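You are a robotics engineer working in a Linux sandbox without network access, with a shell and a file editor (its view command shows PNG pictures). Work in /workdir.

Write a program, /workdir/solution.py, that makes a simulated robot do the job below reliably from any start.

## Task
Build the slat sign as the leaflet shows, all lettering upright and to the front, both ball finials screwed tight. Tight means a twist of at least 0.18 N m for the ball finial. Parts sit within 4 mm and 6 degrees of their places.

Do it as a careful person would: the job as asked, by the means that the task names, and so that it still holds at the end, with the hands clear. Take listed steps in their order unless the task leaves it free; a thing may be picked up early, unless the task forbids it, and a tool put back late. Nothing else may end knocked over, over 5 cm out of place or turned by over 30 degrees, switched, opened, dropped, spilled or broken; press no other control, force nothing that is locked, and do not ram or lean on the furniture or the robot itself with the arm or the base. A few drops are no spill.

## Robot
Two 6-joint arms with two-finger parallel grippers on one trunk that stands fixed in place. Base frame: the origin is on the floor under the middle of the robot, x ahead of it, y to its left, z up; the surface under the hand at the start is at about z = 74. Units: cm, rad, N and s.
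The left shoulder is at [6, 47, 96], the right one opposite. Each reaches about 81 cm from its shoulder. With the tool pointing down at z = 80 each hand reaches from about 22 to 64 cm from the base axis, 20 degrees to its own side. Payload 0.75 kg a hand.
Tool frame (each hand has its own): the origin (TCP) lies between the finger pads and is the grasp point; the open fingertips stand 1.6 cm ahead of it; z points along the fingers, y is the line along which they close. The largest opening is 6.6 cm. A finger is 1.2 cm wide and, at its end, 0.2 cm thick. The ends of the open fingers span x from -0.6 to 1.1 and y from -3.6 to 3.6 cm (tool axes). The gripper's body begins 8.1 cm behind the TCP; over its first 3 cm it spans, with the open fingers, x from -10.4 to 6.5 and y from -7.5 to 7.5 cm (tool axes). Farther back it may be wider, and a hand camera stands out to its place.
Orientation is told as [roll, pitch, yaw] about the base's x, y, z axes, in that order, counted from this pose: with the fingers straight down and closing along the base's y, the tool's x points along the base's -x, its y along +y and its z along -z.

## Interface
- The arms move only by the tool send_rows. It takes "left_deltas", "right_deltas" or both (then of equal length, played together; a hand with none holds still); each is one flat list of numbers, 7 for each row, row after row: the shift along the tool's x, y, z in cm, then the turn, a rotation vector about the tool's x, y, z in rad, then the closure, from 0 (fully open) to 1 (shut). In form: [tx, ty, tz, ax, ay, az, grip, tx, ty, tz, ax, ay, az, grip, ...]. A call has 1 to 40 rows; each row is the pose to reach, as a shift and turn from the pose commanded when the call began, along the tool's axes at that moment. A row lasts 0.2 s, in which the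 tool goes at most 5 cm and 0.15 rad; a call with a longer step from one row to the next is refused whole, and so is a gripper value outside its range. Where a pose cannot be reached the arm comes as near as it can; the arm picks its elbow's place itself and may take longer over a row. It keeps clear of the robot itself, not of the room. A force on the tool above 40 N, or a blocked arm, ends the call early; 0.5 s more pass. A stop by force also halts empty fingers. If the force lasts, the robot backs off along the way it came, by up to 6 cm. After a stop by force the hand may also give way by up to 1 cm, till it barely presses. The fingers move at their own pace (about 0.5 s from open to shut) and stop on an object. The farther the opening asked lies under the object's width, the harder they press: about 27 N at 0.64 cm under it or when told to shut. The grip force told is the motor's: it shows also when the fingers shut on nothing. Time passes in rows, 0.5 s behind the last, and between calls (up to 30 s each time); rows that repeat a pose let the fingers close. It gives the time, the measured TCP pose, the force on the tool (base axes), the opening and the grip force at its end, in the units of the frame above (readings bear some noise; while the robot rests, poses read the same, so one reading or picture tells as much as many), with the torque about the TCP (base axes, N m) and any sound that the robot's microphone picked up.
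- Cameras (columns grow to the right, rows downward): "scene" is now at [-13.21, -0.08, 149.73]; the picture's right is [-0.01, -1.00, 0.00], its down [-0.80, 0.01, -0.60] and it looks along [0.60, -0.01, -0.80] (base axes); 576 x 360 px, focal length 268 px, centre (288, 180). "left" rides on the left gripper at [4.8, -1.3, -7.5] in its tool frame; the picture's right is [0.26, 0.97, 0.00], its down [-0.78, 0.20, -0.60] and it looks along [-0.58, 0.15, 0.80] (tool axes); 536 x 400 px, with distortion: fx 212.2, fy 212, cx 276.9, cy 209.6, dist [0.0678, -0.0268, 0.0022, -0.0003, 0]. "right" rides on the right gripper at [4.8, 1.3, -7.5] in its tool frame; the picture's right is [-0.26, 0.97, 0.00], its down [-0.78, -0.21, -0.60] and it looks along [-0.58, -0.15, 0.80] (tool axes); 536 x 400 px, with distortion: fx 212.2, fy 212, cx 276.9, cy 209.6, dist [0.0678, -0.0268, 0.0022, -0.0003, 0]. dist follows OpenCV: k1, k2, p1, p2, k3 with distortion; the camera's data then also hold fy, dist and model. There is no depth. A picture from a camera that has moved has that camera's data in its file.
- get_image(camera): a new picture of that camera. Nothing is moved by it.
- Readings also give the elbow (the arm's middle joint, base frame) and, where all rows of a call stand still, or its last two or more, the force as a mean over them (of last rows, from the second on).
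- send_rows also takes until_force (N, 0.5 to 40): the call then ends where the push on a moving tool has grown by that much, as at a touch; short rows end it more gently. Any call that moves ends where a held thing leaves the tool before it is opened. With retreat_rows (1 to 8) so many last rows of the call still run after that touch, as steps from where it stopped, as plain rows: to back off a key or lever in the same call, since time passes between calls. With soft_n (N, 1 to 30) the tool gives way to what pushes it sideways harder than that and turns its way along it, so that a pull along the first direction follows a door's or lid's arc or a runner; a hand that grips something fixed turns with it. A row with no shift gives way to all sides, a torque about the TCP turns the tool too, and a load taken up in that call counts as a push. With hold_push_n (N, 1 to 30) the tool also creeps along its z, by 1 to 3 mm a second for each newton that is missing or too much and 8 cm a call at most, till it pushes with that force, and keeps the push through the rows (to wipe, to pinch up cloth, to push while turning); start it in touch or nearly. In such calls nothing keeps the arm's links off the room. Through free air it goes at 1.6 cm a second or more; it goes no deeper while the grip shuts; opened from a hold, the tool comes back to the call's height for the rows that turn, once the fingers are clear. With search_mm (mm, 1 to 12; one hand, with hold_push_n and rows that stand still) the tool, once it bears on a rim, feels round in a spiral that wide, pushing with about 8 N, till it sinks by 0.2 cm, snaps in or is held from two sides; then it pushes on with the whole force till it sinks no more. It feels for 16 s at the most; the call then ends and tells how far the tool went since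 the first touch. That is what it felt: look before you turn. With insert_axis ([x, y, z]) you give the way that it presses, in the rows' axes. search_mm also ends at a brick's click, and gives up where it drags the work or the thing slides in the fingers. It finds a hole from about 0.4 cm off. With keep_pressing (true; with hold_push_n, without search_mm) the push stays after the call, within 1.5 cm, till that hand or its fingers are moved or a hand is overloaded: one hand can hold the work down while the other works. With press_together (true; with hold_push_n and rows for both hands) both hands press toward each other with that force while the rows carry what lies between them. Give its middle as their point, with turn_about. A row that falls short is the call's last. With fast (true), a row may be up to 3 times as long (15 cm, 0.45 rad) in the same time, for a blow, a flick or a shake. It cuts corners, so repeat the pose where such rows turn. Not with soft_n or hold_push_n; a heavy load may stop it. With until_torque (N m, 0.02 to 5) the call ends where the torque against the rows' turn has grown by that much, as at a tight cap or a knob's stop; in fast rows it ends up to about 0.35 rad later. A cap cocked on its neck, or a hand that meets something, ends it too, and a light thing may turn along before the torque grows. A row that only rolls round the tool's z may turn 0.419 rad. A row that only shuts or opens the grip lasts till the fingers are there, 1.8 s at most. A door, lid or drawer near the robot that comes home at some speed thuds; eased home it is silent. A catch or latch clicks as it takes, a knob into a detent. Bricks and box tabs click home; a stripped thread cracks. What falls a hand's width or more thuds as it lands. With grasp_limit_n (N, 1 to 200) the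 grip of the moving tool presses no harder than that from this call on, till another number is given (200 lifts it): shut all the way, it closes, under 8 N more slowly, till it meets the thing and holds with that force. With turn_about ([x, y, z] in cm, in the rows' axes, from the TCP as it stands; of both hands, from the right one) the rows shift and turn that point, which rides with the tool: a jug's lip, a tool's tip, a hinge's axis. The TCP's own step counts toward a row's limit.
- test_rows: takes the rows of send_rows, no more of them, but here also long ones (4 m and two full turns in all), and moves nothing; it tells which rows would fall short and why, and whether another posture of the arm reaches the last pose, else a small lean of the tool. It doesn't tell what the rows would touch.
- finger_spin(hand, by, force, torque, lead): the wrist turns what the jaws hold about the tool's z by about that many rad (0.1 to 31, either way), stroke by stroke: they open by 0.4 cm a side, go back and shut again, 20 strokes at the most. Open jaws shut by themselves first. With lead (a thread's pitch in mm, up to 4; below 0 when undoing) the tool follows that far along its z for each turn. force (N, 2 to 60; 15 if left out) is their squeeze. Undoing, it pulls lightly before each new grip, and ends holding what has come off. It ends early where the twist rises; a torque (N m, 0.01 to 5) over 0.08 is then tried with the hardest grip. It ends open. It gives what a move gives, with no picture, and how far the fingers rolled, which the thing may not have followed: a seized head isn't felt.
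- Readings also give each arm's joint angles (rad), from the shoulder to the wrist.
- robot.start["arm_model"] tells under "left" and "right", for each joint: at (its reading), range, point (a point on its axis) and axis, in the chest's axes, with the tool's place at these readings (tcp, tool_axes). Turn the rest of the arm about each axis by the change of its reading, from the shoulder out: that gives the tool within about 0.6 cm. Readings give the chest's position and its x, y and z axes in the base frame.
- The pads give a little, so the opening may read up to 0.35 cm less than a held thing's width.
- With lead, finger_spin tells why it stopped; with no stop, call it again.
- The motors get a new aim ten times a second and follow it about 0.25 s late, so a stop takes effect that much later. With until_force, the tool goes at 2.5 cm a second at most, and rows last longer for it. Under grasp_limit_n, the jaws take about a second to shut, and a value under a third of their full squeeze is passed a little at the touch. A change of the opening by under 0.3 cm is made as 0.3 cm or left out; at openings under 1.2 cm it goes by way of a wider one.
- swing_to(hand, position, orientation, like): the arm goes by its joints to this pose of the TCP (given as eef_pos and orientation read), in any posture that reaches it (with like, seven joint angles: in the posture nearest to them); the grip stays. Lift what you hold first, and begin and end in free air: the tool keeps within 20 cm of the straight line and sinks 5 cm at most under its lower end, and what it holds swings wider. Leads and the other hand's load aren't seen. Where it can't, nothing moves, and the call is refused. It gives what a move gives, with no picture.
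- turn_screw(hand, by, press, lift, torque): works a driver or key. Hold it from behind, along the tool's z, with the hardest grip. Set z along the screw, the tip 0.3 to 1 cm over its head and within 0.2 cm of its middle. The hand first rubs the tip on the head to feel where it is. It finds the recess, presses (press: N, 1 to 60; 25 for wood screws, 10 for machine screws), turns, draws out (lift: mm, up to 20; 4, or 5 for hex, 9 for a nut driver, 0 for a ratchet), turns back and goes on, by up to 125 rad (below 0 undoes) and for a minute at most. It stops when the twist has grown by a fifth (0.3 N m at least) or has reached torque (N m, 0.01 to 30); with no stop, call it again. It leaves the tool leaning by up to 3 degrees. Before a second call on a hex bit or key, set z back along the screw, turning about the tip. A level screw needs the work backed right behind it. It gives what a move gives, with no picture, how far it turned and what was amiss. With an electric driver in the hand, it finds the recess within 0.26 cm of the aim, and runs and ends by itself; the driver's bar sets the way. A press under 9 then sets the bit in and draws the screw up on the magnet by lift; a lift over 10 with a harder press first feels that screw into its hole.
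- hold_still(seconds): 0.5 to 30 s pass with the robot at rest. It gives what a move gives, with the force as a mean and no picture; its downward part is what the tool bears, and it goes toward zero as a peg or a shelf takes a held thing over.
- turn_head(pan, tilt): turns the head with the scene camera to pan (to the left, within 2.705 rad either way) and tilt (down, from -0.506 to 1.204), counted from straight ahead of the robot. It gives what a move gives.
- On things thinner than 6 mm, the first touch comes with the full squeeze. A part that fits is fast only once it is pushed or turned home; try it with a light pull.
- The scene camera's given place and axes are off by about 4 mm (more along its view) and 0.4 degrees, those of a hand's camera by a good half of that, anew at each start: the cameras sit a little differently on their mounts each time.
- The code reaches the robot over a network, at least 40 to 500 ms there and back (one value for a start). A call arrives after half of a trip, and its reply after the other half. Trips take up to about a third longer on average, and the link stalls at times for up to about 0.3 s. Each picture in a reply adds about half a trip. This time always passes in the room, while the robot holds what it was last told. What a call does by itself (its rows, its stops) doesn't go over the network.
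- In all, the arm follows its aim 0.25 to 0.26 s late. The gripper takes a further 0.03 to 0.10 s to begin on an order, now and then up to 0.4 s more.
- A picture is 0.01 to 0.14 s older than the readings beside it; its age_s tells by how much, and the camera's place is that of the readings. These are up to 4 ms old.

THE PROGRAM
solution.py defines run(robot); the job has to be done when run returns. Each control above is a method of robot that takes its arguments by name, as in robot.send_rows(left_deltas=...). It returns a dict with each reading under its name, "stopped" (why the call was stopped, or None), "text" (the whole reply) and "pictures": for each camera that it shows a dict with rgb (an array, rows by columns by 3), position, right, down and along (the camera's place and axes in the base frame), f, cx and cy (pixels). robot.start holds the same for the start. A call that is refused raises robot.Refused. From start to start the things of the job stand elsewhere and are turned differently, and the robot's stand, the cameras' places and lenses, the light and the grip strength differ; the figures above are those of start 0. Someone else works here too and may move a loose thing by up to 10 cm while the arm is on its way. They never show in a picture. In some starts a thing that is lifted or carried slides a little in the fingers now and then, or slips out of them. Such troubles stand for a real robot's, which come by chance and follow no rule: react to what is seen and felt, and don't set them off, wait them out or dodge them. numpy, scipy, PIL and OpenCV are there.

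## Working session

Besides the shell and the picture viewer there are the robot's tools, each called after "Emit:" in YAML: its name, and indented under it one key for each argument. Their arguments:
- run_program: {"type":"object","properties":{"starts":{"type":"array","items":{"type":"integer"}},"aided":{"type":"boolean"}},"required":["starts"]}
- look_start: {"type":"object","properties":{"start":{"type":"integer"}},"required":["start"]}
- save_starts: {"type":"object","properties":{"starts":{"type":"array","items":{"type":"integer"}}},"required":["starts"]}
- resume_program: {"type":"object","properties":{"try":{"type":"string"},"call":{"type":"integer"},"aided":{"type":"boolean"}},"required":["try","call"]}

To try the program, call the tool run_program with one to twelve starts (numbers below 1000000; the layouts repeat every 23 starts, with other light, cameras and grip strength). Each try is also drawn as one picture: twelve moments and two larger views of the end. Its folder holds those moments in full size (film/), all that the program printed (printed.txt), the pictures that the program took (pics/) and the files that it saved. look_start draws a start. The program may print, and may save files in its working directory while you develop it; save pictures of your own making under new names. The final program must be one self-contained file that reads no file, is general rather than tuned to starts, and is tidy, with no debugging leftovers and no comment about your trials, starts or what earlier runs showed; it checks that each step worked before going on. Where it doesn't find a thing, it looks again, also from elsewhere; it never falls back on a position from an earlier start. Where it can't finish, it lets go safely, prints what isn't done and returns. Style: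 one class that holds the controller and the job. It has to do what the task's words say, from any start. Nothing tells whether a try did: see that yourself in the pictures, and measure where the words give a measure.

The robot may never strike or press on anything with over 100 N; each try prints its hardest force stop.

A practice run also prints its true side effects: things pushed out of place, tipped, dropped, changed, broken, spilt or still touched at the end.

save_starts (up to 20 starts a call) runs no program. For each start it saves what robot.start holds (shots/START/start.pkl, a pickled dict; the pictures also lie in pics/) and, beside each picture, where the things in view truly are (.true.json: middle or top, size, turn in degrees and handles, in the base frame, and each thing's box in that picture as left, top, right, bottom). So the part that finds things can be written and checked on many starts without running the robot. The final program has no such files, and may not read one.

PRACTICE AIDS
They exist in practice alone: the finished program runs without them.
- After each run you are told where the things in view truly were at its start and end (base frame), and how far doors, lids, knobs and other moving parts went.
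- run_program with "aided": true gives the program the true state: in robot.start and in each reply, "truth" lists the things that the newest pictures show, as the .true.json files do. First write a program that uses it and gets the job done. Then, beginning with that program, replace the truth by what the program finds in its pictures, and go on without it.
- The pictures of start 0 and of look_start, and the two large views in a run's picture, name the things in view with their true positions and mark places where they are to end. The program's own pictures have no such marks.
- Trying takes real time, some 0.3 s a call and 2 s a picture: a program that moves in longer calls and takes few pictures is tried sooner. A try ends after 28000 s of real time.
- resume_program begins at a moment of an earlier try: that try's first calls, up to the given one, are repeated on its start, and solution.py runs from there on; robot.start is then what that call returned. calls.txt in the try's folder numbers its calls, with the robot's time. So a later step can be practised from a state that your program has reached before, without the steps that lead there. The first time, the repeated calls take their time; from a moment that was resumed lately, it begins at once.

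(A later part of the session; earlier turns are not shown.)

```bash
cd /workdir && cat src/70_job* src/57_handle*
```

```text
    # ---------------------------------------------------------------------- fitting the parts

    def vantages(self, arm, part, joint):
        """Postures for an arm, sorted by how well its camera shows how a part lies to its supports."""
        places, supports = apply(part.world, joint.points), joint.supports
        aim, heading, lean, spin, distance = grid(
            np.arange(len(places) + 1), np.arange(0, 360, 20) * DEG, np.arange(40, 90, 15) * DEG,
            np.arange(4) * np.pi / 2, [14, 18, 23])
        sights = pose(np.r_[places, [places.mean(0)]][aim]) @ leaning(heading, lean, spin)
        eyes = sights @ shift(z=-distance)
        postures = self.posture(arm, eyes @ turn(Y, 12 * DEG) @ pose(-arm.lens[:3, 3]))
        costs = (0.1 * distance + 0.5 * np.abs(postures[:, [3, 5]]).sum(1) + 3 * self.random.random(len(aim))
                 + np.maximum(10 - gaps(eyes[:, :3, 3], [part, *supports]), 0))
        options = list(self.choose(arm, postures[:, None], costs, need=1.2, enough=2, count=30))
        nearest = [min(supports, key=lambda node: gaps(place, [node])) for place in places]
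        misses = np.concatenate([np.c_[np.eye(3), np.cross(place, np.eye(3))][:2]
                                 @ (self.motion(part) - self.motion(support))
                                 for place, support in zip(places, nearest)])
        q, cov, nodes, doubts = arm.q, self.cov.copy(), [part, *supports], []
        for node in (arm.hand, arm.other.hand):
            self.loosen(node, WOBBLE)
        for arm.q in postures[options]:
            self.refresh()
            marks = marks_of(arm.view, nodes, self.blockers())
            rows = np.zeros((0, len(cov)))
            if len(marks.owner):
                motions = np.array([self.motion(node) for node in nodes]) - self.motion(arm.camera)
                rows = np.einsum("nk,nka,nam->nm", marks.normals, trace(arm.view, marks)[1],
                                 motions[marks.owner], optimize=True)
                rows *= np.sqrt(marks.trust)[:, None]
            across = misses @ self.cov @ rows.T
            doubts.append(np.trace(misses @ self.cov @ misses.T - across @ np.linalg.solve(
                np.eye(len(rows)) + rows @ self.cov @ rows.T, across.T)))
        arm.q, self.cov = q, cov
        self.refresh()
        if options: print('vantage', np.sqrt(np.sort(doubts)[[0, len(doubts) // 2]] / len(places)) * 10, [round(v[options[np.argmin(doubts)]]) for v in (aim, heading / DEG, lean / DEG, spin / DEG, distance)]) #D
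        return postures[options][np.argsort(doubts)]

    def misses(self, part, joint, frame):
        """How far the points of a part that count lie from their places at a frame, in its axes."""
        return apply(inv(frame) @ part.world, joint.points) - joint.points

    def watch(self, arm, part, joint):
        """Looks at a part and its supports; tells whether they show as expected."""
        for post in self.posts:
            if among(post, joint.supports):
                self.loosen(post, [0, 0, 0, 0.002, 0.002, 0])
        seen = self.look(arm, [part, *joint.supports])
        print('#', self.robot.n(), 'seen', len(seen), self.misses(part, joint, joint.seat() @ joint.way).round(2).tolist(), self.doubt(part, joint.supports[0])[:3] * 10, self.shares) #D
        return among(part, seen) and len(seen) > 1

    def inspect(self, arm, part, joint):
        """Watches a part from the best vantage that an arm gets to, and if it must from a few more."""
        reached = (q for q in self.vantages(arm, part, joint)[:12] if self.travel(arm, q))
        return any(self.watch(arm, part, joint) for _ in itertools.islice(reached, 4))

    def entry(self, joint, tilted=False):
        """The pose at which a part begins to go in; a strip goes in tilted, with one end first."""
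        entry = joint.seat() @ shift(z=joint.depth) @ joint.way
        return entry @ joint.flip @ joint.tilt @ joint.flip if tilted else entry

    def choose_way(self, arm, joint):
        """Settles which way round a held part goes in, and from how high it is let go."""
        drops = joint.ways[:, 2, 3]
        seats = self.seats_in_reach(arm, joint.seat() @ joint.ways, 3 * drops, joint.rise - drops)
        if not seats:
            self.empty_hands()
        require(seats, "a part lay askew in the hand")
        joint.way, joint.drop = pose(axes=joint.ways[seats[0], :3, :3]), drops[seats[0]]

    def carry(self, arm, part, joint):
        """Carries a part to over its entry, with a look at how it lies in the hand."""
        self.choose_way(arm, joint)
        joint.flip = flips = turn(Z, [0, np.pi])
        tools = self.entry(joint, True) @ inv(part.world) @ arm.hand.world
        best = self.posture(arm, shift(z=joint.over) @ tools)[:, 2].argmax()
        joint.flip = flips[best]
        goals = self.posture(arm, shift(z=joint.over + np.array([3.5, 2.2, 1.2])) @ tools[best])
        require(any(self.travel(arm, goal) for goal in goals), f"there is no way to place the {part.name}")
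        self.loosen(arm.grasp, SLIP)
        self.unsettle(self.foot, 0.5 * NUDGE)
        self.watch(arm, part, joint)

    def line_up(self, arm, part, joint):
        """Brings a part over its entry while the other hand watches; returns its miss, if it shows."""
        def over():
            return shift(z=joint.over) @ self.entry(joint, True)

        if not self.inspect(arm.other, part, joint):
            return None
        for _ in range(4):
            self.settle(arm, part, over(), joint.points, 0.7 * joint.play, 0.015)
            if not self.watch(arm.other, part, joint):
                return None
            miss = length(self.misses(part, joint, over())[:, :2]).max()
            if miss < joint.play:
                break
        return miss

    def enter(self, arm, part, joint):
        """Starts a part into its place. Tight fits are first seen from two sides."""
        self.grip(arm.other, OPEN)
        unseen = 0
        for attempt in range(14):
            miss = self.line_up(arm, part, joint)
            unseen = unseen + 1 if miss is None else 0
            require(unseen < 2, f"the {part.name} and its place do not show")
            if unseen or miss > 3 * joint.play or (attempt == 0 and joint.play < 0.07):
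                continue
            for point in joint.path:
                middle = apply(part.world, joint.points).mean(0)
                step = (self.entry(joint) @ joint.flip)[:3, :3] @ point
                goal = apply(self.entry(joint, True), joint.points).mean(0) + step
                self.slide(arm, goal - middle, middle, 0.25, free=False)
                print('   path', goal - apply(part.world, joint.points).mean(0), self.reply[arm.name + '_ft_force']) #D
            self.loosen(arm.grasp, SLIP)
            seen = self.watch(arm.other, part, joint)
            misses = self.misses(part, joint, self.entry(joint))
            print('in', attempt, -misses[:, 2]) #D
            if seen and -misses[:, 2].max() > min(0.4, 0.4 * joint.depth) and length(misses[:, :2]).max() < 0.6:
                return
            rise = joint.over + 0.3 - min(misses[:, 2].min(), 0) - 0.3 * joint.path[-1][2]
            self.slide(arm, rise * Z, free=False)
        raise RuntimeError(f"the {part.name} does not go in")

    def seat(self, arm, part, joint):
        """Lowers a part that has entered, pushes it home or lets it slide there, and checks it."""
        goal = joint.seat() @ joint.way @ shift(z=joint.drop)
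        if joint.over > STUD:
            self.park(arm.other)
            self.steer(arm, shift(z=0.4) @ goal @ inv(part.world) @ arm.hand.world)
        middle = apply(part.world, joint.points).mean(0)
        self.slide(arm, (apply(goal, joint.points).mean(0) - middle) * Z, middle, 0.3, free=False)
        print('down', self.reply[arm.name + '_ft_force'], self.misses(part, joint, goal).round(2).tolist()) #D
        if joint.push:
            self.press(arm, -joint.push * Z, middle)
            print('push', self.reply[arm.name + '_ft_force'], self.misses(part, joint, goal).round(2).tolist()) #D
            self.press(arm, -2 * Z, middle)
        self.put(part, inv(joint.parent.world) @ joint.seat() @ joint.way, joint.sigma, joint.parent)
        self.let_go(arm)
        require(self.inspect(arm, part, joint), f"the {part.name} is not in its place")
        print('after', twist(inv(joint.seat() @ joint.way) @ part.world) * np.repeat([1, 1 / DEG], 3)) #D

    def mount(self, parts, joint):
        """Sets one of these parts in its place, and returns it. It takes up where a mishap left off."""
        for part in parts:
            if part.parent is joint.parent:
                return part
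        arm = next((arm for arm in self.arms if arm.held), None)
        if not arm:
            drops = joint.ways[:, 2, 3]
            arm, part, hold = self.plan(parts, joint.seat() @ joint.ways, 3 * drops, joint.rise - drops)
            self.take(arm, part, hold)
        self.carry(arm, self.part, joint)
        self.enter(arm, self.part, joint)
        self.seat(arm, self.part, joint)
        return self.part

    def steady(self, arm, post):
        """Grips a post of the sign from outside."""
        holds, = post.holds
        best = self.choose(arm, self.posture(arm, post.world @ holds.held), holds.cost,
                           width=holds.opening[0])
        require(best, "no hand can hold the sign")
        hold = some(holds, *best)
        self.grip(arm, hold.opening)
        require(self.hover(arm, post.world @ hold.held[2], 5) and self.look(arm, [post, self.foot]),
                "there is no way to hold the sign")
        self.close_on(arm, post, hold)

    def regrip(self, arm, finial):
        """Rolls the open fingers back, and shuts them round the axis of a finial on its stud."""
        def miss():
            return apply(finial.world, BALL) - arm.hand.world[:3, 3]

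        self.grip(arm, 5.2)
        if length(miss()[:2]) > 0.6 and miss()[2] > -2:
            self.slide(arm, 3 * Z)
        self.roll(arm, arm.side * arm.q[5] - STROKE / 2)
        self.loosen(self.foot, [0.05, 0.05, 0, 0, 0, 0.004])
        self.loosen(finial.parent, [0, 0, 0, 0.003, 0.003, 0])
        self.loosen(finial, [0.02, 0.02, 0.1, 0.003, 0.003, 0])
        if not among(finial, self.look(arm, [finial, finial.parent, self.rail])):
            return False
        for _ in range(4):
            if length(miss() * (1, 1, 0.5)) > 0.12:
                self.slide(arm, miss())
        self.grip(arm, 0)
        print('#', self.robot.n(), 'regrip', miss(), arm.width, finial.rest[2, 3] - POST_HEIGHT - RAIL_HEIGHT, self.shares) #D
        return arm.width > 2.2

    def stroke(self, arm, torques):
        """Rolls the wrist on till its range ends, the twist is ample or the grip slips.

        It returns the greatest twist. Most of the torques read so far are the wrist's own friction.
        """
        twists, peak, left = [0.0], 0.0, STROKE
        while left > 0.2 and peak < AMPLE_TWIST:
            if twists[-1] < 0.06:
                step, start = 0.3, arm.hand.world[:3, 3]
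            else:
                step = 0.07
            done, left = self.roll(arm, step), left - step
            torques.append(-arm.hand.world[:3, 2] @ self.reply[arm.name + "_torque"])
            twists.append(torques[-1] - np.median(torques))
            peak = max(peak, np.mean(twists[-2:]))
            if not done or twists[-1] < peak - 0.12 or length(arm.hand.world[:3, 3] - start) > 0.25:
                break
        print('   stroke', peak, np.median(torques), arm.q[5], np.array(twists[1:]) if peak > 0.07 else '', arm.hand.world[:3, 3] - start) #D
        return peak

    def screw(self, finial):
        """Turns a finial tight stroke by stroke, while the other hand keeps the sign from turning along."""
        far, = (post for post in self.posts if post is not finial.parent)
        arm = min(self.arms, key=lambda arm: length((arm.base.world - finial.world)[:3, 3]))
        self.park(arm.other)
        goal = self.posture(arm, finial.world @ pose(BALL + 4 * Z, DOWN))
        require(self.travel(arm, np.r_[goal[:5], arm.side * STROKE / 2]), "no hand reaches the finial from above")
        self.steady(arm.other, far)
        torques, peaks = [], [0.0]
        while len(peaks) < 20 and max(peaks) < AMPLE_TWIST and (np.array(peaks) > 0.15).sum() < 3:
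            peaks.append(self.stroke(arm, torques) if self.regrip(arm, finial) else 0.0)
        self.grip(arm, 5.2)
        self.slide(arm, 4 * Z, pace=1)
        self.let_go(arm.other)
        require(max(peaks) > TIGHT + 0.01, "a finial is not tight")

    def gate(self, height):
        """The frame midway between the two posts, at this height over the foot."""
        left, right = sorted((apply(post.world, height * Z) for post in self.posts),
                             key=lambda point: point @ self.foot.world[:3, 0])
        return upright(*(left + right) / 2, np.arctan2(*(right - left)[1::-1]))

    def steps(self):
        """The leaflet's steps, each as the parts that will do and the joint that takes one of them."""
        def joint(parent, seat, depth, points, play, sigma, over=0.4, **extra):
            return SimpleNamespace(**{
                "parent": parent, "seat": seat, "depth": depth, "points": np.array(points, float),
                "play": play, "sigma": sigma, "supports": [parent], "ways": np.eye(4)[None], "push": 0,
                "over": over, "rise": depth + over + 2, "tilt": np.eye(4), "path": [-Z], **extra})

        foot, rail, flips = self.foot, self.rail, turn(Z, [0, np.pi])
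        for x, yaw in ((-POST_X, 0), (POST_X, np.pi)):
            yield self.posts, joint(
                foot, lambda: foot.world @ upright(x, 0, FOOT_HEIGHT, yaw), TENON, [-TENON * Z], 0.06,
                [0.03, 0.03, 0.05, 0.01, 0.01, 0.02], push=12)
        level, drops = 0.0, shift(z=np.arange(0.2, 10, 0.7))
        for slat in self.slats:
            for parts, height, ways in ((self.spacers, SPACER_HEIGHT, np.concatenate(drops[:, None] @ flips)),
                                        ([slat], SLAT_HEIGHT, drops)):
                yield parts, joint(
                    foot, lambda: self.gate(POST_HEIGHT) @ shift(z=level - POST_HEIGHT), POST_HEIGHT - level,
                    [-8.4 * X, 8.4 * X], 0.12, [0.1, 0.1, 0.2, 0.015, 0.015, 0.004], supports=self.posts,
                    ways=ways, over=STUD + 0.4, tilt=shift(8.4) @ turn(Y, 4 * DEG) @ shift(-8.4),
                    path=[(0, 0, 0.8), (-0.33, 0, -0.4), (0.25, 0, -0.7), (0.2, 0, -2.1)])
                level += height
        yield [rail], joint(foot, lambda: self.gate(POST_HEIGHT), STUD, [-POST_X * X, POST_X * X], 0.08,
                            [0.1, 0.1, 0.1, 0.01, 0.005, 0.008], supports=self.posts, ways=flips, push=8)
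        for post in self.posts:
            yield self.finials, joint(
                post, lambda: post.world @ shift(z=POST_HEIGHT + STUD - 0.3), 0.3, [0 * Z], 0.06,
                [0.05, 0.05, 0.2, 0.01, 0.01, 0], supports=[post, rail], over=0.3, path=[-0.55 * Z],
                ways=turn(Z, np.arange(8) * np.pi / 4))
        for star, x in zip(self.stars, (-STAR_PITCH, 0, STAR_PITCH)):
            yield [star], joint(
                rail, lambda: self.front(rail) @ shift(x, 0, RAIL_HEIGHT), 1.1, [-1.1 * Z], 0.05,
                [0.03, 0.03, 0.1, 0.02, 0.02, 0.04], over=0.25, path=[-0.85 * Z], push=10)

    def front(self, part):
        """The frame of a part that is the same both ways round, turned to face as the foot does."""
        return part.world @ turn(Z, np.pi * (part.world[:3, 0] @ self.foot.world[:3, 0] < 0))

    def build(self, parts, joint):
        """Does one step of the leaflet."""
        if not self.built and not self.children(self.foot):
            self.haul_foot()
            save(self, 'haul'); print('foot', xyt(self.foot.world)) #D
        part = self.mount([part for part in parts if not among(part, self.built)], joint)
        if among(part, self.finials):
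            save(self, f'on{len(self.built)}') #D
            self.screw(part)
        self.built.append(part)
        save(self, f'{len(self.built)}') #D

    def draw_back(self):
        for arm in self.free_arms():
            if arm.hold:
                self.let_go(arm)
        for arm in self.arms + self.arms[:1]:
            self.park(arm)

    def recover(self):
        """Draws the hands back after a mishap, and makes sure of the foot and of the part in work."""
        self.draw_back()
        if self.part is not self.foot and not any(arm.held for arm in self.arms):
            self.seek(self.part)
        if not self.built or any(arm.held for arm in self.arms):
            self.seek(self.foot)

    def persist(self, step, *arguments):
        """Runs a step, and after a mishap runs it again, a few times."""
        for attempt in range(6):
            try:
                if attempt:
                    self.recover()
                return step(*arguments)
            except (RuntimeError, self.robot.Refused) as error:
                trouble = str(error)
                print('#', self.robot.n(), 'TROUBLE', trouble); save(self, f'trouble{self.robot.n()}') #D
        raise RuntimeError(trouble)

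    def assemble(self):
        for k, (parts, joint) in enumerate(self.steps()):
            if k < len(self.built): continue #D
            self.persist(self.build, parts, joint)

    def work(self):
        try:
            self.survey()
            save(self, 'survey') #D
            self.clear_way()
            save(self, 'clear') #D
            self.assemble()
            print("The sign is built.")
        except (RuntimeError, self.robot.Refused) as error:
            save(self, 'fail') #D
            left = [part.name for part in self.parts[1:] if not among(part, self.built)]
            print(f"The sign is not finished: {error}. Still to be done: {', '.join(left)}.")
        for step in (self.empty_hands, self.draw_back):
            try:
                step()
            except (RuntimeError, self.robot.Refused) as error:
                print(f"On leaving the work: {error}.")


def run(robot):
    SignBuilder(robot).work()

    # ------------------------------------------------------------------------ taking the parts

    def hover(self, arm, tool, distance):
        """Goes to about this far behind a tool pose."""
        inward = unit((arm.base.world - tool)[:3, 3] * (1, 1, 0))
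        draw, rise = grid([0, 2, 4, 7], [0, 3, -2])
        tools = pose(np.outer(draw, inward) + np.outer(rise, Z)) @ tool @ shift(z=-distance)
        postures = self.posture(arm, tools)
        return any(self.travel(arm, postures[i]) for i in self.choose(
            arm, postures[:, None], draw + np.abs(rise), 0.3, count=3, ignore=[self.surroundings]))

    def come_near(self, arm, part, tool, opening):
        """Nears a part in two stages, and checks at each that it is still there."""
        self.part = part
        self.park(arm.other)
        self.grip(arm, opening)
        self.unsettle(lineage(part)[-1], 0.5 * NUDGE)
        for distance in (11, 4.5):
            require(self.hover(arm, tool(), distance), f"there is no way to the {part.name}")
            seen = self.shows(self.picture(arm), part)
            print('#', self.robot.n(), 'near' if seen else 'NOT SEEN', part.name, distance, self.shares) #D
            require(seen, f"the {part.name} is not where it was")

    def placings(self, arm, part, ways, opening, seats, costs, rises, **options):
        """The cheapest of these seats and ways of holding at which a hand can lower a part and let go.

        It returns {cost: (seat, way)}. The costs come as a row for each seat.
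        """
        seat, way = grid(np.arange(len(seats)), np.arange(len(ways)))
        tools = seats[seat, None] @ ways[way]
        ups = shift(z=np.outer((rises + np.zeros(len(seats)))[seat], [0.15, 0.4, 0.7, 1]))
        paths = self.posture(arm, np.concatenate([tools, ups @ tools[:, 2:]], 1))
        best = self.choose(arm, paths, costs.ravel(), enough=0.6, width=opening,
                           ignore=[part, self.surroundings, *arm.other.body], **options)
        return {cost + 1e-9 * i: (seat[i], way[i]) for i, cost in best.items()}

    def plan(self, parts, seats, costs, rises):
        """The best (arm, part, hold) to take one of these parts and lower it to one of these seats."""
        options = {}
        for arm, part in itertools.product(self.arms, parts):
            for holds in part.holds:
                tools, opening = part.world @ holds.taken, holds.opening[0]
                tools = np.concatenate([tools, shift(z=holds.lift[0]) @ tools[:, 2:]], 1)
                takes = self.choose(arm, self.posture(arm, tools), holds.cost, enough=0.3, count=200,
                                    width=opening, ignore=[self.surroundings, *arm.other.body])
                if takes:
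                    holds, totals = some(holds, list(takes)), np.add.outer(costs, list(takes.values()))
                    for cost, (_, way) in self.placings(
                            arm, part, holds.held, opening, seats, totals, rises).items():
                        options[cost] = arm, part, some(holds, way)
        require(options, f"no hand can take the {parts[0].name} to its place")
        arm, part, hold = options[min(options)]; self.cost = min(options); print('plan', part.name, arm.name, twist(hold.taken[2] @ pose(TIP)), min(options)) #D
        return options[min(options)]

    def seats_in_reach(self, arm, seats, costs, rises):
        """The best few of these seats for a held part, as it now lies in the hand."""
        part, hold = arm.held, arm.hold
        ways = hold.held @ inv(hold.held[2]) @ inv(part.world) @ arm.hand.world
        best = self.placings(arm, part, ways[None], hold.opening, seats, costs, rises,
                             need=-0.25, stretch=0.04, count=6)
        return [seat for seat, _ in best.values()]

    def close_on(self, arm, part, hold):
        """Goes the last bit to a part and grips it."""
        _, before, grasp = part.world @ hold.taken
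        self.settle(arm, arm.hand, before, [TIP], 0.1)
        for _ in range(2):
            tip = apply(arm.hand.world, TIP)
            if length(self.slide(arm, apply(grasp, TIP) - tip, tip)) < 0.15:
                break
        arm.hold = hold
        self.grip(arm, 0)
        print('take', part.name, arm.name, 'short', apply(grasp, TIP) - apply(arm.hand.world, TIP), 'width', arm.width, self.reply[arm.name + '_grasp_force']) #D
        require(abs(arm.width + 0.15 - hold.width) < 0.4, f"the fingers missed the {part.name}")

    def take(self, arm, part, hold):
        """Grips a part and lifts it till it is seen to be clear of its place."""
        def lowest():
            return apply(part.world, part.shape.points)[:, 2].min()

        self.come_near(arm, part, lambda: part.world @ hold.taken[2], hold.opening)
        self.close_on(arm, part, hold)
        level, part.home = lowest() + hold.lift, (part.parent, part.rest)
        tips = hold.held[2] @ pose(TIP)
        off = twist(inv(part.world @ tips) @ arm.hand.world @ pose(TIP)) * (1, 0, 1, 0, 1, 0)
        self.put(arm.grasp, pose(TIP), SLIP, arm.hand)
        self.put(part, inv(tips @ untwist(off)), 0, arm.grasp)
        arm.held = part
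        for _ in range(3):
            if lowest() < level - 1:
                self.slide(arm, (level - lowest()) * Z, pace=0.8)
                self.look(arm, [part])
                print('#', self.robot.n(), 'held', arm.width, twist(arm.grasp.rest), self.shares) #D

    def let_go(self, arm):
        """Opens the fingers and draws them off what they hold."""
        hold, arm.hold, arm.held = arm.hold, None, None
        self.grip(arm, hold.opening)
        self.slide(arm, arm.hand.world[:3, :3] @ (inv(hold.held[2]) @ hold.held[0])[:3, 3], pace=1)

    def flaws(self, part, arms, places):
        """How far a part at these places is in the foot's way, or beyond these arms' easy reach."""
        points = apply(places, part.shape.balls[:, :3])
        spans = np.min([length((points.mean(1) - arm.base.world[:3, 3])[:, :2]) for arm in arms], 0)
        return (np.maximum(22 - np.abs(points[..., 1] - SITE[1]).min(1), 0)
                + np.maximum(points[..., 0].max(1) - 46, 0) + np.maximum(spans - 50, 0)), spans

    def berths(self, part, arms, stances, worst=np.inf):
        """The free places on the table for a part in these stances, and their costs."""
        x, y, yaw = grid(np.arange(24, 50, 2.0), np.arange(-44, 42, 2.0), np.arange(12) * np.pi / 6)
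        seats = np.concatenate(upright(x, y, TABLE, yaw) @ stances[:, None])
        others = self.things(but=[self.table, part, *self.left.body, *self.right.body])
        room = gaps(apply(seats, part.shape.balls[:, :3]), others).min(1)
        flaws, spans = self.flaws(part, arms, seats)
        good = (room > 3.2) & (flaws < worst)
        return seats[good], (5 * flaws + 0.2 * spans * (flaws > 0) - room.clip(max=6))[good]

    def set_down(self, arm, seats, costs):
        """Sets a held part down at one of these places."""
        part = arm.held
        grasp = inv(part.world) @ arm.hand.world
        reached = (seats[k] for k in self.seats_in_reach(arm, seats, costs, 3)
                   if self.travel(arm, self.posture(arm, shift(z=4) @ seats[k] @ grasp)))
        seat = next(reached, None)
        require(seat is not None, f"there is no way to set the {part.name} down")
        self.look(arm, [part])
        self.settle(arm, part, shift(z=1) @ seat, [0 * Z], 0.4)
        self.slide(arm, ((seat - part.world)[2, 3] - 0.1) * Z, free=False)
        self.lay(part, part.world, 0.2)
        self.let_go(arm)
        print('set', part.name, xyt(seat), xyt(part.world)) #D
        require(self.shows(self.picture(arm), part), f"the {part.name} did not stay put")

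    def set_aside(self, part, arms):
        """Stands a part on the table out of the foot's way, where one of these arms reaches it well.

        If no hand can take it all the way, it goes in stages.
        """
        self.empty_hands()
        for _ in range(6):
            worst = self.flaws(part, arms, part.world[None])[0] - 2
            seats, costs = self.berths(part, arms, part.stances[:1], worst)
            if not len(seats):
                return
            arm, _, hold = self.plan([part], seats, costs, 3)
            self.take(arm, part, hold)
            self.set_down(arm, seats, costs)

    def empty_hands(self):
        """Puts down what the hands hold, in whatever stance they can."""
        for arm in self.arms:
            if arm.held:
                stances = arm.held.stances[:3]
                seats, costs = self.berths(arm.held, [arm], np.r_[stances, shift(z=1.2) @ stances])
                self.set_down(arm, seats, costs + 20 * (seats[:, 2, 3] - seats[:, 2, 2]))

    def clear_way(self):
        """Sets the rail aside, and each finial on the side of the arm that is to screw it on."""
        self.finials.sort(key=lambda part: -part.world[1, 3])
        self.persist(self.set_aside, self.rail, self.arms)
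        self.persist(self.set_aside, self.finials[1], [self.right])
        self.persist(self.set_aside, self.finials[0], [self.left])
```

```bash
cd /workdir && cat tools/d.sh; for s in 1 5; do echo "=== $s"; W=170 bash tools/d.sh runs/041_start$s | sed -n '1,400p' | grep -n -E "plan (spacer|.*slat)|^in |down|after|TROUBLE|path" | head -70; done
```

```text
#!/bin/bash
# d.sh RUNDIR  -> compact dbg.txt
sed 's/np.float64//g; s/np.int64//g; s/array//g; s/  */ /g; s/\[ /[/g; s/ \]/]/g; s/-0\. /0 /g' /workdir/runs/$1/dbg.txt | cut -c1-${W:-200}
=== 1
=== 5sed: can't read /workdir/runs/runs/041_start1/dbg.txt: No such file or directory
sed: can't read /workdir/runs/runs/041_start5/dbg.txt: No such file or directory
```

```bash
cd /workdir && sed -n '/def enter/,/def steady/p' old/src_ctx6/70_job.py | head -150; grep -n "joint(" -A6 old/src_ctx6/70_job.py | sed -n '1,60p'
```

```text
    def enter(self, arm, part, joint):
        """Lines a part up over its entry while the other hand's camera watches, and starts it in."""
        def entry():
            return joint.seat() @ shift(z=joint.depth) @ joint.way

        def over():
            return entry() @ shift(z=joint.over) @ flip @ joint.tilt @ flip

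        flip = turn(Z, [0, np.pi])
        goals = self.posture(arm, shift(z=1.2) @ over() @ inv(part.world) @ arm.hand.world)
        flip, goal = flip[goals[:, 2].argmax()], goals[goals[:, 2].argmax()]
        require(self.travel(arm, goal), f"there is no way to the place of the {part.name}")
        self.loosen(arm.grasp, SLIP)
        self.loosen(self.foot, [0.15, 0.15, 0, 0, 0, 0.01])
        self.watch(arm, part, joint)
        self.grip(arm.other, OPEN)
        for attempt in range(10):
            if attempt % 2 == 0:
                self.travel(arm.other, self.vantage(arm.other, part, joint.supports, joint.points))
            self.watch(arm.other, part, joint)
            for _ in range(4):
                self.settle(arm, part, over(), joint.points, 0.7 * joint.play, 0.015)
                self.watch(arm.other, part, joint)
                if length(self.misses(part, joint, over())[:, :2]).max() < joint.play:
                    break
            for point in joint.path:
                middle = apply(part.world, joint.points).mean(0)
                goal = apply(entry() @ flip @ pose(point) @ joint.tilt @ flip, joint.points).mean(0)
                self.slide(arm, goal - middle, middle, 0.25, free=False)
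                print('   path', goal - apply(part.world, joint.points).mean(0), self.reply[arm.name + '_ft_force']) #D
            self.loosen(arm.grasp, SLIP)
            seen = self.watch(arm.other, part, joint)
            depths = -self.misses(part, joint, entry())[:, 2]
            print('in', attempt, depths) #D
            if seen and depths.min() > min(0.4, 0.4 * joint.depth):
                return True
            self.slide(arm, (joint.over + 0.3 + max(depths.max(), 0) - joint.path[-1][2] * 0.3) * Z, free=False)
        return False

    def mount(self, parts, joint):
        """Takes one of these parts and sets it in its place."""
        drops = joint.ways[:, 2, 3]
        for _ in range(5):
            arm, part, hold, k = self.plan(parts, joint.seat() @ joint.ways, 3 * drops,
                                           joint.depth + joint.over + 2 - drops)
            print('plan', part.name, arm.name, hold, twist(part.holds.held[hold, 2] @ pose(TIP)), joint.ways[k, 2, 3], self.cost) #D
            if self.take(arm, part, hold):
                joint.way = pose(axes=joint.ways[k, :3, :3])
                require(self.enter(arm, part, joint), f"the {part.name} does not go in")
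                self.finish(arm, part, hold, joint, drops[k])
                return part
        raise RuntimeError(f"the {parts[0].name} could not be taken")

    def finish(self, arm, part, hold, joint, drop):
        goal = joint.seat() @ joint.way @ shift(z=drop)
        if joint.over > STUD:
            self.park(arm.other)
            self.steer(arm, shift(z=0.4) @ goal @ inv(part.world) @ arm.hand.world)
        middle = apply(part.world, joint.points).mean(0)
        step = apply(goal, joint.points).mean(0) - middle
        self.slide(arm, step * Z, middle, 0.3, free=False)
        print('down', self.reply[arm.name + '_ft_force'], self.misses(part, joint, goal).round(2).tolist()) #D
        if joint.push:
            self.press(arm, -joint.push * Z, middle)
            print('push', self.reply[arm.name + '_ft_force'], self.misses(part, joint, goal).round(2).tolist()) #D
            self.press(arm, -2 * Z, middle)
        self.put(part, inv(joint.parent.world) @ joint.seat() @ joint.way, joint.sigma, joint.parent)
        self.let_go(arm, part, hold)
        self.travel(arm, self.vantage(arm, part, joint.supports, joint.points))
        self.watch(arm, part, joint)
        print('after', twist(inv(joint.seat() @ joint.way) @ part.world) * np.repeat([1, 1 / DEG], 3)) #D

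    def steady(self, arm, post):
205:        def joint(parent, seat, depth, points, play, sigma, **extra):
206-            return SimpleNamespace(**{
207-                "parent": parent, "seat": seat, "depth": depth, "points": np.array(points, float),
208-                "play": play, "sigma": sigma, "supports": [parent], "ways": np.eye(4)[None], "push": 0,
209-                "over": 0.4, "tilt": np.eye(4), "path": [-Z], **extra})
210-
211-        foot, rail, flips = self.foot, self.rail, turn(Z, [0, np.pi])
--
213:            yield self.posts, joint(
214-                foot, lambda: foot.world @ upright(x, 0, FOOT_HEIGHT, yaw), TENON, [-TENON * Z], 0.06,
215-                [0.03, 0.03, 0.05, 0.01, 0.01, 0.02], push=12)
216-        level, drops = 0.0, shift(z=np.arange(0.2, 10, 0.7))
217-        for slat in self.slats:
218-            for parts, height, ways in ((self.spacers, SPACER_HEIGHT, np.concatenate(drops[:, None] @ flips)),
219-                                        ([slat], SLAT_HEIGHT, drops)):
220:                yield parts, joint(
221-                    foot, lambda: self.gate(POST_HEIGHT) @ shift(z=level - POST_HEIGHT), POST_HEIGHT - level,
222-                    [-8.4 * X, 8.4 * X], 0.12, [0.1, 0.1, 0.2, 0.015, 0.015, 0.004], supports=self.posts,
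223-                    ways=ways, over=STUD + 0.4, tilt=shift(8.4) @ turn(Y, 4 * DEG) @ shift(-8.4),
224-                    path=[(0, 0, 0.8), (-0.33, 0, -0.4), (0.25, 0, -0.7), (0.2, 0, -2.1)])
225-                level += height
226:        yield [rail], joint(foot, lambda: self.gate(POST_HEIGHT), STUD, [-POST_X * X, POST_X * X], 0.08,
227-                            [0.1, 0.1, 0.1, 0.01, 0.005, 0.008], supports=self.posts, ways=flips, push=8)
228-        for post in self.posts:
229:            yield self.finials, joint(
230-                post, lambda: post.world @ shift(z=POST_HEIGHT + STUD - 0.3), 0.3, [0 * Z], 0.06,
231-                [0.05, 0.05, 0.2, 0.01, 0.01, 0], supports=[post, rail], over=0.3, path=[-0.55 * Z],
232-                ways=turn(Z, np.arange(8) * np.pi / 4))
233-        for star, x in zip(self.stars, (-STAR_PITCH, 0, STAR_PITCH)):
234:            yield [star], joint(
235-                rail, lambda: self.front(rail) @ shift(x, 0, RAIL_HEIGHT), 1.1, [-1.1 * Z], 0.05,
236-                [0.03, 0.03, 0.1, 0.02, 0.02, 0.04], over=0.25, path=[-0.85 * Z], push=10)
237-
238-    def front(self, part):
239-        """The frame of a part that is the same both ways round, turned to face as the foot does."""
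240-        return part.world @ turn(Z, np.pi * (part.world[:3, 0] @ self.foot.world[:3, 0] < 0))
```

```bash
cd /workdir && W=190 bash tools/d.sh 041_start1 | awk '/plan spacer/{f=1} f' | head -120
```

```text
plan spacer right [-3. 0. 0.15 -3.09 0. 0.55] 30.784
# 300 near spacer 11 (6, ([0.7 , 0.75, 0.76, 0.6 , 0.9]), ([94, 90, 99, 73, 36]))
# 302 near spacer 4.5 (2, ([0.49, 0.6 , 0.68, 0.59, 0.82]), ([23, 61, 63, 67, 52]))
take spacer right short [0.16 0.05 -0.04] width 0.71 20.2
# 310 held 0.71 [0.29 -0.02 1.71 0. -0.01 -0.01] (1, ([0.63]), ([43]))
# 312 seen 2 [[-0.04, -0.16, 26.0], [-0.09, -0.18, 24.76]] [2.45 1.09 1.54] (4, ([0.62, 0.81, 0.]), ([39, 51, 0]))
vantage [1.34 1.9] [0, 340, 55, 180, 14]
 suspect ['hand', 'hand', 'foot'] [160 103 137] [0.53 0.76 0.68] [0.67 0.77 0.68] [([-0.07, -0.07, -0.19, 0 , 0. , -0.]), ([0.24, -0.41, 0.23, 0. , 0 , -0.]), ([-0.01, -0.21, 0 , 0. , 0 , -0
# 316 seen 3 [[0.38, 0.79, 25.94], [0.34, 0.69, 24.77]] [1.03 1.97 1.37] (6, ([0.7 , 0.77, 0.67]), ([160, 101, 137]))
 suspect ['grasp'] [139 100 132] [0.55 0.75 0.68] [0.66 0.75 0.69] [([0.26, 0.01, 0.35, 0.01, 0 , -0.])]
 suspect ['hand', 'hand', 'foot'] [149 100 133] [0.63 0.75 0.69] [0.71 0.76 0.69] [([-0.05, -0.01, -0.09, 0. , 0 , -0.]), ([0.16, -0.19, 0.12, 0. , 0 , -0.]), ([-0.05, -0.1 , 0. , 0 , 0 , 0.
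# 321 seen 3 [[0.16, 0.24, 21.96], [0.13, 0.3, 21.01]] [1.16 2.17 2.19] (2, ([0.66, 0.75, 0.69]), ([151, 100, 134]))
# 324 seen 3 [[0.01, 0.05, 22.68], [-0.02, 0.04, 21.73]] [0.9 1.65 1.64] (4, ([0.7 , 0.76, 0.69]), ([151, 100, 134]))
 path [0.09 -0.08 -0.15] [1.7, 4.4, 1.6]
 path [0.01 -0.07 -0.17] [0.3, 0.1, 2.3]
 path [0.01 0.01 0.14] [3.0, 7.1, 0.7]
 path [0.01 -0.23 -0.42] [1.8, 5.6, 7.6]
 suspect ['hand', 'hand', 'foot'] [93 100 108] [0.59 0.7 0.56] [0.52 0.73 0.73] [([0.08, -0.04, -0.15, 0. , 0. , 0.01]), ([0.28, 0.18, 0.03, 0. , 0. , -0.]), ([-0.21, 0.05, 0 , 0 , 0. , -0.]
# 329 seen 3 [[0.44, -0.37, 18.01], [0.4, -0.24, 16.81]] [1.56 1.65 2.42] (3, ([0.48, 0.73, 0.62]), ([89, 98, 95]))
in 0 [0.69 1.89]
# 332 send_rows STOPPED stopped in row 9 (right hand): the held thing left the tool; the commanded pose is now the measured one
# 332 TROUBLE the spacer slipped out
== checkpoint trouble332 call 332 cpu 82
# 333 send_rows heard: thud
 option 0.742 0.802 False [20.98 1.66 74. 0 0. -1.53]
 option 0.74 0.814 False [21. -0.55 74. 0. 0. 1.61]
 option 0.678 0.708 False [20.8 3.65 74. 0. 0. 1.61]
# 340 sought spacer [21.01 -0.53 74. 0. 0. 1.61] None
plan spacer right [-3.8 0. 0.15 -3.05 0. 0.73] 29.542
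# 343 near spacer 11 (2, ([0.74, 0.76, 0.5 , 0.87]), ([92, 99, 71, 43]))
# 345 near spacer 4.5 (2, ([0.65, 0.67, 0.46, 0.72]), ([64, 63, 70, 55]))
take spacer right short [-0.02 -0.12 -0.19] width 0.71 20.0
# 358 held 0.71 [0.28 -0.02 1.65 0.01 -0.01 -0.] (1, ([0.71]), ([47]))
# 360 seen 2 [[0.25, 0.38, 27.1], [0.21, 0.27, 25.97]] [2.4 1.12 1.41] (2, ([0.69, 0.81, 0.]), ([45, 82, 0]))
vantage [1.42 1.85] [0, 340, 55, 0, 18]
 suspect ['hand', 'hand', 'foot'] [158 61 96] [0.53 0.66 0.69] [0.62 0.66 0.69] [([0.07, 0.04, -0.17, 0. , 0. , 0.]), ([0.11, -0.3 , 0.15, 0. , 0 , -0.]), ([0. , -0.14, 0 , 0. , 0 , -0.])]
# 364 seen 3 [[0.31, 0.68, 27.38], [0.25, 0.64, 26.03]] [1.28 2.33 1.54] (3, ([0.58, 0.65, 0.69]), ([153, 54, 94]))
# 373 seen 3 [[0.09, 0.59, 22.54], [0.08, 0.59, 21.79]] [1.2 1.43 1.36] (15, ([0.49, 0.67, 0.74]), ([130, 53, 92]))
 suspect ['grasp'] [131 53 89] [0.5 0.69 0.69] [0.59 0.69 0.72] [([1.46, 0 , 0.03, 0.01, 0. , -0.])]
 suspect ['hand', 'hand', 'foot'] [149 53 83] [0.56 0.69 0.72] [0.67 0.68 0.71] [([-0.08, -0.15, -0.04, 0 , 0. , 0.]), ([0.02, -0.06, 0.51, 0. , 0 , -0.]), ([0.14, -0.03, 0. , 0 , 0. , -0.])
# 375 seen 3 [[0.19, 0.17, 22.11], [0.15, 0.1, 20.91]] [0.88 1.35 1.39] (1, ([0.62, 0.69, 0.71]), ([133, 52, 86]))
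# 381 seen 3 [[0.1, 0.08, 22.52], [0.07, -0.0, 21.44]] [0.82 1.25 1.18] (1, ([0.63, 0.69, 0.73]), ([136, 53, 88]))
 path [-0.05 -0.02 -0.1] [-0.2, 1.4, 3.1]
 path [0.01 -0.01 -0.02] [0.9, 0.7, 1.3]
 path [-0.06 -0.09 -0.11] [1.1, 5.5, 0.0]
 path [-0.04 -0.33 -0.47] [0.5, 1.7, 7.4]
 suspect ['hand', 'hand', 'foot'] [90 48 63] [0.57 0.51 0.56] [0.55 0.68 0.63] [([-0.04, -0.13, -0.02, 0 , 0 , 0.01]), ([0.03, 0.1 , 0.1 , 0 , 0.01, -0.01]), ([-0.09, 0. , 0 , 0 , 0 , -0.01]
# 386 seen 3 [[-0.07, -0.45, 18.06], [-0.1, 0.21, 17.3]] [1.03 1.52 2.07] (8, ([0.58, 0.68, 0.58]), ([78, 49, 64]))
in 0 [0.64 1.4]
# 389 send_rows STOPPED stopped in row 10 (right hand): the held thing left the tool; the commanded pose is now the measured one
# 389 TROUBLE the spacer slipped out
== checkpoint trouble389 call 389 cpu 104
 option 0.669 0.294 True [29.78 -9.99 74.7 -0.01 0 1.81]
 option 0.68 0.5 True [37.55 11.14 74.69 0.08 -0.04 -1.88]
# 400 sought spacer [37.57 11.15 74.72 0.09 -0.06 -1.88] None
plan spacer right [3.8 0. 0.15 0. 2.67 0.] 28.044
# 405 near spacer 11 (2, ([0.83, 0.63, 0.78]), ([33, 83, 101]))
 suspect ['hand', 'hand', 'spacer rack'] [43 73 63] [0.78 0.61 0.66] [0.84 0.69 0.67] [([0., -0., -0., 0., -0., 0.]), ([0.16, -0.04, 0.03, -0.01, 0 , 0.]), ([0.14, 0.05, 0 , 0 , 0. , 0.])]
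# 407 near spacer 4.5 (3, ([0.83, 0.67, 0.66]), ([33, 76, 65]))
take spacer right short [0.08 0. -0.02] width 0.71 20.4
 suspect ['grasp'] [40] [0.65] [0.78] [([0.15, -0.07, 0.31, -0.02, -0.08, -0.01])]
# 415 held 0.71 [0.33 -0.01 2.14 0.01 -0.11 -0.] (1, ([0.7]), ([42]))
# 417 held 0.71 [0.33 -0.02 2.19 0.01 -0.11 -0.] (0, ([0.73]), ([42]))
# 420 seen 2 [[0.21, -0.11, 25.39], [0.18, -0.05, 26.37]] [4.65 1.22 1.59] (1, ([0.69, 0.55, 0.]), ([41, 67, 0]))
vantage [1.36 2.03] [1, 340, 55, 180, 14]
 suspect ['hand', 'hand', 'foot'] [161 94 131] [0.57 0.67 0.67] [0.76 0.68 0.66] [([-0.02, -0.02, -0.23, 0 , 0. , 0.]), ([0.21, -0.41, 0.27, 0. , 0 , -0.]), ([-0.02, -0.23, 0. , 0. , 0 , -0.
# 424 seen 3 [[-0.31, -0.77, 25.0], [-0.38, -0.93, 26.44]] [1.06 1.93 1.39] (6, ([0.78, 0.68, 0.66]), ([158, 95, 132]))
 suspect ['grasp'] [138 93 128] [0.52 0.72 0.67] [0.72 0.71 0.68] [([0.29, 0.01, 0.41, 0.01, 0 , -0.])]
# 430 seen 3 [[-0.03, -0.02, 21.2], [-0.05, -0.12, 21.97]] [0.87 1.51 1.66] (2, ([0.67, 0.71, 0.68]), ([153, 93, 128]))
# 436 seen 3 [[-0.08, -0.05, 21.35], [-0.13, -0.06, 22.65]] [0.81 1.23 1.27] (2, ([0.7 , 0.68, 0.68]), ([152, 92, 129]))
 path [-0.06 0.07 -0.03] [3.3, 4.0, 1.7]
 path [-0.18 0.08 -0.26] [0.4, 0.5, 3.0]
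# 439 send_rows heard: thud
 path [-0.09 0 -0.09] [3.0, 6.6, 0.7]
 path [-0.15 -0.08 -0.31] [2.9, 3.2, 3.9]
 suspect ['grasp'] [93 92 112] [0.44 0.71 0.62] [0.7 0.7 0.64] [([0.31, -0.04, 0.08, 0.01, 0.08, 0.])]
# 441 seen 3 [[-0.18, -0.17, 17.66], [-0.18, -0.1, 17.39]] [5.06 1.42 2.39] (3, ([0.67, 0.7 , 0.63]), ([95, 91, 120]))
in 0 [1.04 1.31]
# 444 send_rows STOPPED stopped in row 12 (right hand): the held thing left the tool; the commanded pose is now the measured one
# 444 TROUBLE the spacer slipped out
== checkpoint trouble444 call 444 cpu 123
 option 0.759 0.85 False [21.59 8.73 74. 0 0. -1.36]
 option 0.646 0.8 True [22.16 5.92 74.68 0.14 0.02 1.77]
# 452 sought spacer [21.61 8.73 74. 0 0. -1.36] None
plan spacer right [3.8 0. 0.15 0. 2.67 0.] 27.629
# 457 near spacer 11 (2, ([0.7 , 0.88]), ([135, 37]))
# 459 near spacer 4.5 (3, ([0.67, 0.81]), ([116, 41]))
take spacer right short [0.04 -0.06 0.07] width 0.71 19.7
# 467 held 0.71 [0.3 0. 1.7 0.01 -0.01 -0.] (1, ([0.78]), ([47]))
# 470 seen 2 [[-0.16, 0.03, 25.37], [-0.19, -0.09, 26.38]] [2.42 1.19 1.48] (7, ([0.7, 0.6, 0.]), ([36, 72, 0]))
vantage [1.38 1.99] [1, 340, 55, 180, 14]
 suspect ['hand', 'hand', 'foot'] [145 90 139] [0.5 0.75 0.69] [0.61 0.75 0.66] [([-0.04, 0.07, -0.22, 0 , 0. , -0.]), ([0.09, -0.42, 0.39, 0. , -0.01, 0.]), ([0.06, -0.2 , 0 , 0. , 0. , 0.]
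# 474 seen 3 [[0.07, -0.83, 23.53], [-0.03, -0.95, 25.37]] [1.3 2. 1.55] (10, ([0.68, 0.76, 0.68]), ([146, 91, 138]))
 suspect ['grasp'] [119 87 135] [0.43 0.74 0.71] [0.7 0.74 0.7] [([0.58, -0.01, 0.23, 0.01, 0. , -0.])]
# 481 seen 3 [[-0.37, -0.07, 21.16], [-0.39, -0.12, 21.96]] [0.88 1.6 1.73] (2, ([0.64, 0.73, 0.71]), ([131, 87, 135]))
# 488 seen 3 [[0.03, -0.07, 21.47], [-0.01, -0.14, 22.62]] [0.75 1.35 1.36] (2, ([0.68, 0.73, 0.7]), ([139, 86, 138]))
# 495 seen 3 [[-0.03, -0.1, 21.58], [-0.07, -0.01, 22.7]] [0.7 1.22 1.24] (1, ([0.68, 0.75, 0.7]), ([140, 86, 138]))
 path [0.08 0.05 -0.09] [1.9, 3.3, 0.8]
 path [-0.01 0.11 -0.07] [-0.1, -0.3, 1.4]
 path [-0.02 -0.05 -0.11] [1.7, 5.7, 1.1]
# 499 send_rows heard: thud
 path [0.02 -0.2 -0.31] [0.8, 2.2, 4.3]
 suspect ['hand', 'hand', 'foot'] [80 85 114] [0.6 0.62 0.57] [0.62 0.7 0.62] [([0.1 , 0.15, 0.04, 0. , -0.01, 0.]), ([-0.11, 0.06, 0.29, 0. , 0. , 0.]), ([0.02, -0.1 , 0 , 0. , 0. , -0.01])
# 500 seen 3 [[0.21, -0.21, 16.32], [0.13, 0.34, 17.84]] [2.66 1.67 2.74] (3, ([0.59, 0.68, 0.58]), ([80, 80, 119]))
in 0 [2.38 0.86]
down [0.4, -0.6, 2.9] [[-0.24, -0.03, 0.07], [-0.24, -0.1, 0.0]]
vantage [1.21 1.37] [0, 100, 55, 180, 23]
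# 509 seen 1 [[0.0, -0.04, 0.0], [0.0, -0.03, 0.0]] [1.03 1.08 2.06] (4, ([0. , 0.48, 0.62]), ([0, 2, 45]))
# 511 seen 2 [[-0.02, -0.09, -0.0], [-0.02, -0.06, -0.0]] [1.03 1.08 2.07] (8, ([0.25, 0.68, 0.7]), ([10, 34, 91]))
# 513 seen 3 [[-0.03, 0.03, 0.09], [-0.03, 0.03, 0.02]] [1.03 0.75 1.72] (3, ([0.76, 0.81, 0.61]), ([44, 41, 173]))
after [-0.03 0.03 0.06 -0.13 0.24 -0.02]
== checkpoint 3 call 513 cpu 144
plan green slat left [3. 0. 1.7 0. 2.79 0.] 22.396
# 517 near green slat 11 (4, ([0.79, 0.76, 0.83, 0.68, 0.87]), ([88, 105, 71, 45, 143]))
# 519 near green slat 4.5 (2, ([0.77, 0.63, 0.73, 0.62, 0.83]), ([61, 68, 72, 58, 111]))
take green slat left short [0.14 0.11 -0.06] width 0.71 19.8
# 530 held 0.71 [0.26 0 1.62 -0.01 0.01 0.] (0, ([0.7]), ([44]))
# 532 seen 2 [[-0.13, 0.1, 24.55], [-0.16, 0.54, 25.51]] [2.75 1.44 1.91] (1, ([0.77, 0. , 0.75]), ([45, 0, 56]))
vantage [1.21 1.63] [1, 20, 70, 180, 14]
# 536 seen 3 [[0.07, 0.11, 24.76], [-0.0, 0.44, 26.23]] [1.37 0.98 0.83] (3, ([0.88, 0.68, 0.72]), ([113, 96, 104]))
```

```bash
cd /workdir && ls runs/041_start1 | head -30; ls runs/041_start1 | wc -l; ls runs/041_start1/film; ls runs/041_start1/v0[23]*.jpg | tr '\n' ' '; cat tools/harness.py
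```

```text
calls.txt
cp_1.pkl
cp_2.pkl
cp_3.pkl
cp_4.pkl
cp_clear.pkl
cp_fail.pkl
cp_haul.pkl
cp_survey.pkl
cp_trouble332.pkl
cp_trouble389.pkl
cp_trouble444.pkl
cp_trouble608.pkl
cp_trouble620.pkl
cp_trouble627.pkl
cp_trouble633.pkl
cp_trouble639.pkl
cp_trouble645.pkl
dbg.txt
film
film.png
log.pkl
pics
printed.txt
solution.py
v0000.jpg
v0004.jpg
v0006.jpg
v0008.jpg
v0010.jpg
169
00_0s.png
01_51s.png
02_101s.png
03_181s.png
04_296s.png
05_463s.png
06_637s.png
07_875s.png
08_1089s.png
09_1345s.png
10_1571s.png
11_1779s.png
runs/041_start1/v0202.jpg runs/041_start1/v0204.jpg runs/041_start1/v0213.jpg runs/041_start1/v0222.jpg runs/041_start1/v0231.jpg runs/041_start1/v0240.jpg runs/041_start1/v0242.jpg runs/041_start1/v0245.jpg runs/041_start1/v0254.jpg runs/041_start1/v0262.jpg runs/041_start1/v0264.jpg runs/041_start1/v0267.jpg runs/041_start1/v0276.jpg runs/041_start1/v0285.jpg runs/041_start1/v0287.jpg runs/041_start1/v0295.jpg runs/041_start1/v0300.jpg runs/041_start1/v0302.jpg runs/041_start1/v0310.jpg runs/041_start1/v0312.jpg runs/041_start1/v0316.jpg runs/041_start1/v0321.jpg runs/041_start1/v0324.jpg runs/041_start1/v0329.jpg runs/041_start1/v0340.jpg runs/041_start1/v0343.jpg runs/041_start1/v0345.jpg runs/041_start1/v0358.jpg runs/041_start1/v0360.jpg runs/041_start1/v0364.jpg runs/041_start1/v0373.jpg runs/041_start1/v0375.jpg runs/041_start1/v0381.jpg runs/041_start1/v0386.jpg runs/041_start1/v0397.jpg import pickle, time, traceback, os, glob
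np.set_printoptions(precision=2, suppress=True, linewidth=200)
import builtins
def print(*a):
    with open('dbg.txt','a') as f: builtins.print(*[round(float(x),3) if isinstance(x,(float,np.floating)) else x for x in a],file=f)
class Recorder:
    def __init__(s, robot):
        s.robot=robot; s.start=robot.start; s.Refused=robot.Refused; s.log=[('start',{},robot.start)]; s.truth={}; s.base=0
    def __getattr__(s, name):
        f=getattr(s.robot,name)
        def call(**kw):
            try: r=f(**kw)
            except s.Refused as e:
                s.log.append((name,kw,'REFUSED '+str(e))); print('#',s.n(),name,'REFUSED',e); raise
            c=dict(r)
            if r.get('pictures'): c['pictures']={k:{**p,'rgb':cv2.imencode('.png',np.asarray(p['rgb']))[1]} for k,p in r['pictures'].items()}
            s.log.append((name,kw,c))
            if r.get('truth'): s.truth=r['truth']
            if r.get('stopped'): print('#',s.n(),name,'STOPPED',r['stopped'])
            extra=[l for l in r.get('text','').split('\n') if l and 'allow a turn' not in l and not l.startswith(('clock','left_','right_','chest','head pan','taken','stops so far','stopped in'))]
            if extra: print('#',s.n(),name,' | '.join(extra)[:400])
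            return r
        return call
    def n(s): return s.base+len(s.log)-1
def state(b):
    d={k:v for k,v in b.__dict__.items() if k not in('robot','view','reply') and not callable(v)}
    for a in b.arms: a.view.rgb=a.view.image=a.view.oriented=a.view.tints=None
    return d
def save(b,tag):
    pickle.dump((b.robot.n(),state(b)),open(f'cp_{tag}.pkl','wb')); print('== checkpoint',tag,'call',b.robot.n(),'cpu',round(time.process_time()))
def load(robot,run,tag):
    n,d=pickle.load(open(f'/workdir/runs/{run}/cp_{tag}.pkl','rb'))
    b=SignBuilder(SimpleNamespace(start=pickle.load(open('/workdir/shots/0/start.pkl','rb'))))
    views=[a.view for a in b.arms]; fresh=b.nodes; b.__dict__.update(d); b.robot=robot; robot.base=n
    for a,v in zip(b.arms,views):
        if a.view is None: a.view=v; v.camera=a.camera
    for old,new in zip(b.nodes,fresh):
        if old.name=="other kits": old.shape=surroundings_shape(b.slat_rack.world[1,3]+11); continue
        old.shape=new.shape; old.probes=new.probes
        for k,v in new.__dict__.items():
            if k in('holds','stances') or not hasattr(old,k): setattr(old,k,v)
    b.racks=[b.post_rack,b.slat_rack,b.spacer_rack,b.star_rack]
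    if 'part' not in d: b.part=b.foot
    for a in b.arms: a.hold=getattr(a,'hold',None)
    return b
def trace_views(b):
    """Saves an overlay of each hand picture after the fit."""
    inner=b.observe
    def observe(view,nodes,search=True,**kw):
        out=inner(view,nodes,search,**kw); s=2
        im=cv2.resize(view.rgb[:,:,::-1].astype(np.uint8),None,fx=s,fy=s,interpolation=cv2.INTER_CUBIC)
        nodes=[n for n in nodes if len(n.shape.edges) and among(n,b.things())]
        m=marks_of(view,nodes,b.blockers()) if nodes else None
        if m is not None and len(m.owner):
            for p,o in zip(trace(view,m)[0],m.owner): cv2.circle(im,tuple((((p+.5)*s-.5)*16).astype(int)),6,(255,255,0) if among(nodes[o],out) else (255,0,255),-1,cv2.LINE_AA,4)
        cv2.imwrite(f'v{b.robot.n():04d}.jpg',im,[cv2.IMWRITE_JPEG_QUALITY,88])
        return out
    b.observe=observe
def run(robot):
    r=robot if getattr(robot,'replay',False) is True else Recorder(robot); t0=time.process_time()
    try: main(r)
    except Exception: print(traceback.format_exc()[-1200:]); builtins.print(traceback.format_exc()[-200:])
    finally:
        print('calls',r.n(),'cpu',round(time.process_time()-t0))
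        if r is not robot: pickle.dump(r.log,open('log.pkl','wb'))
def tru(robot,name,k=0):
    t=[t for t in robot.truth if t['name']==name] if robot.truth else []
    return (t[k]['centre'],t[k].get('yaw')) if len(t)>k else None
def xyt(T): return np.r_[T[:3,3],yaw_of(T)/DEG]
def upto(b,n):
    inner=b.steps
    b.steps=lambda: itertools.islice(inner(),n)
    b.assemble()
```

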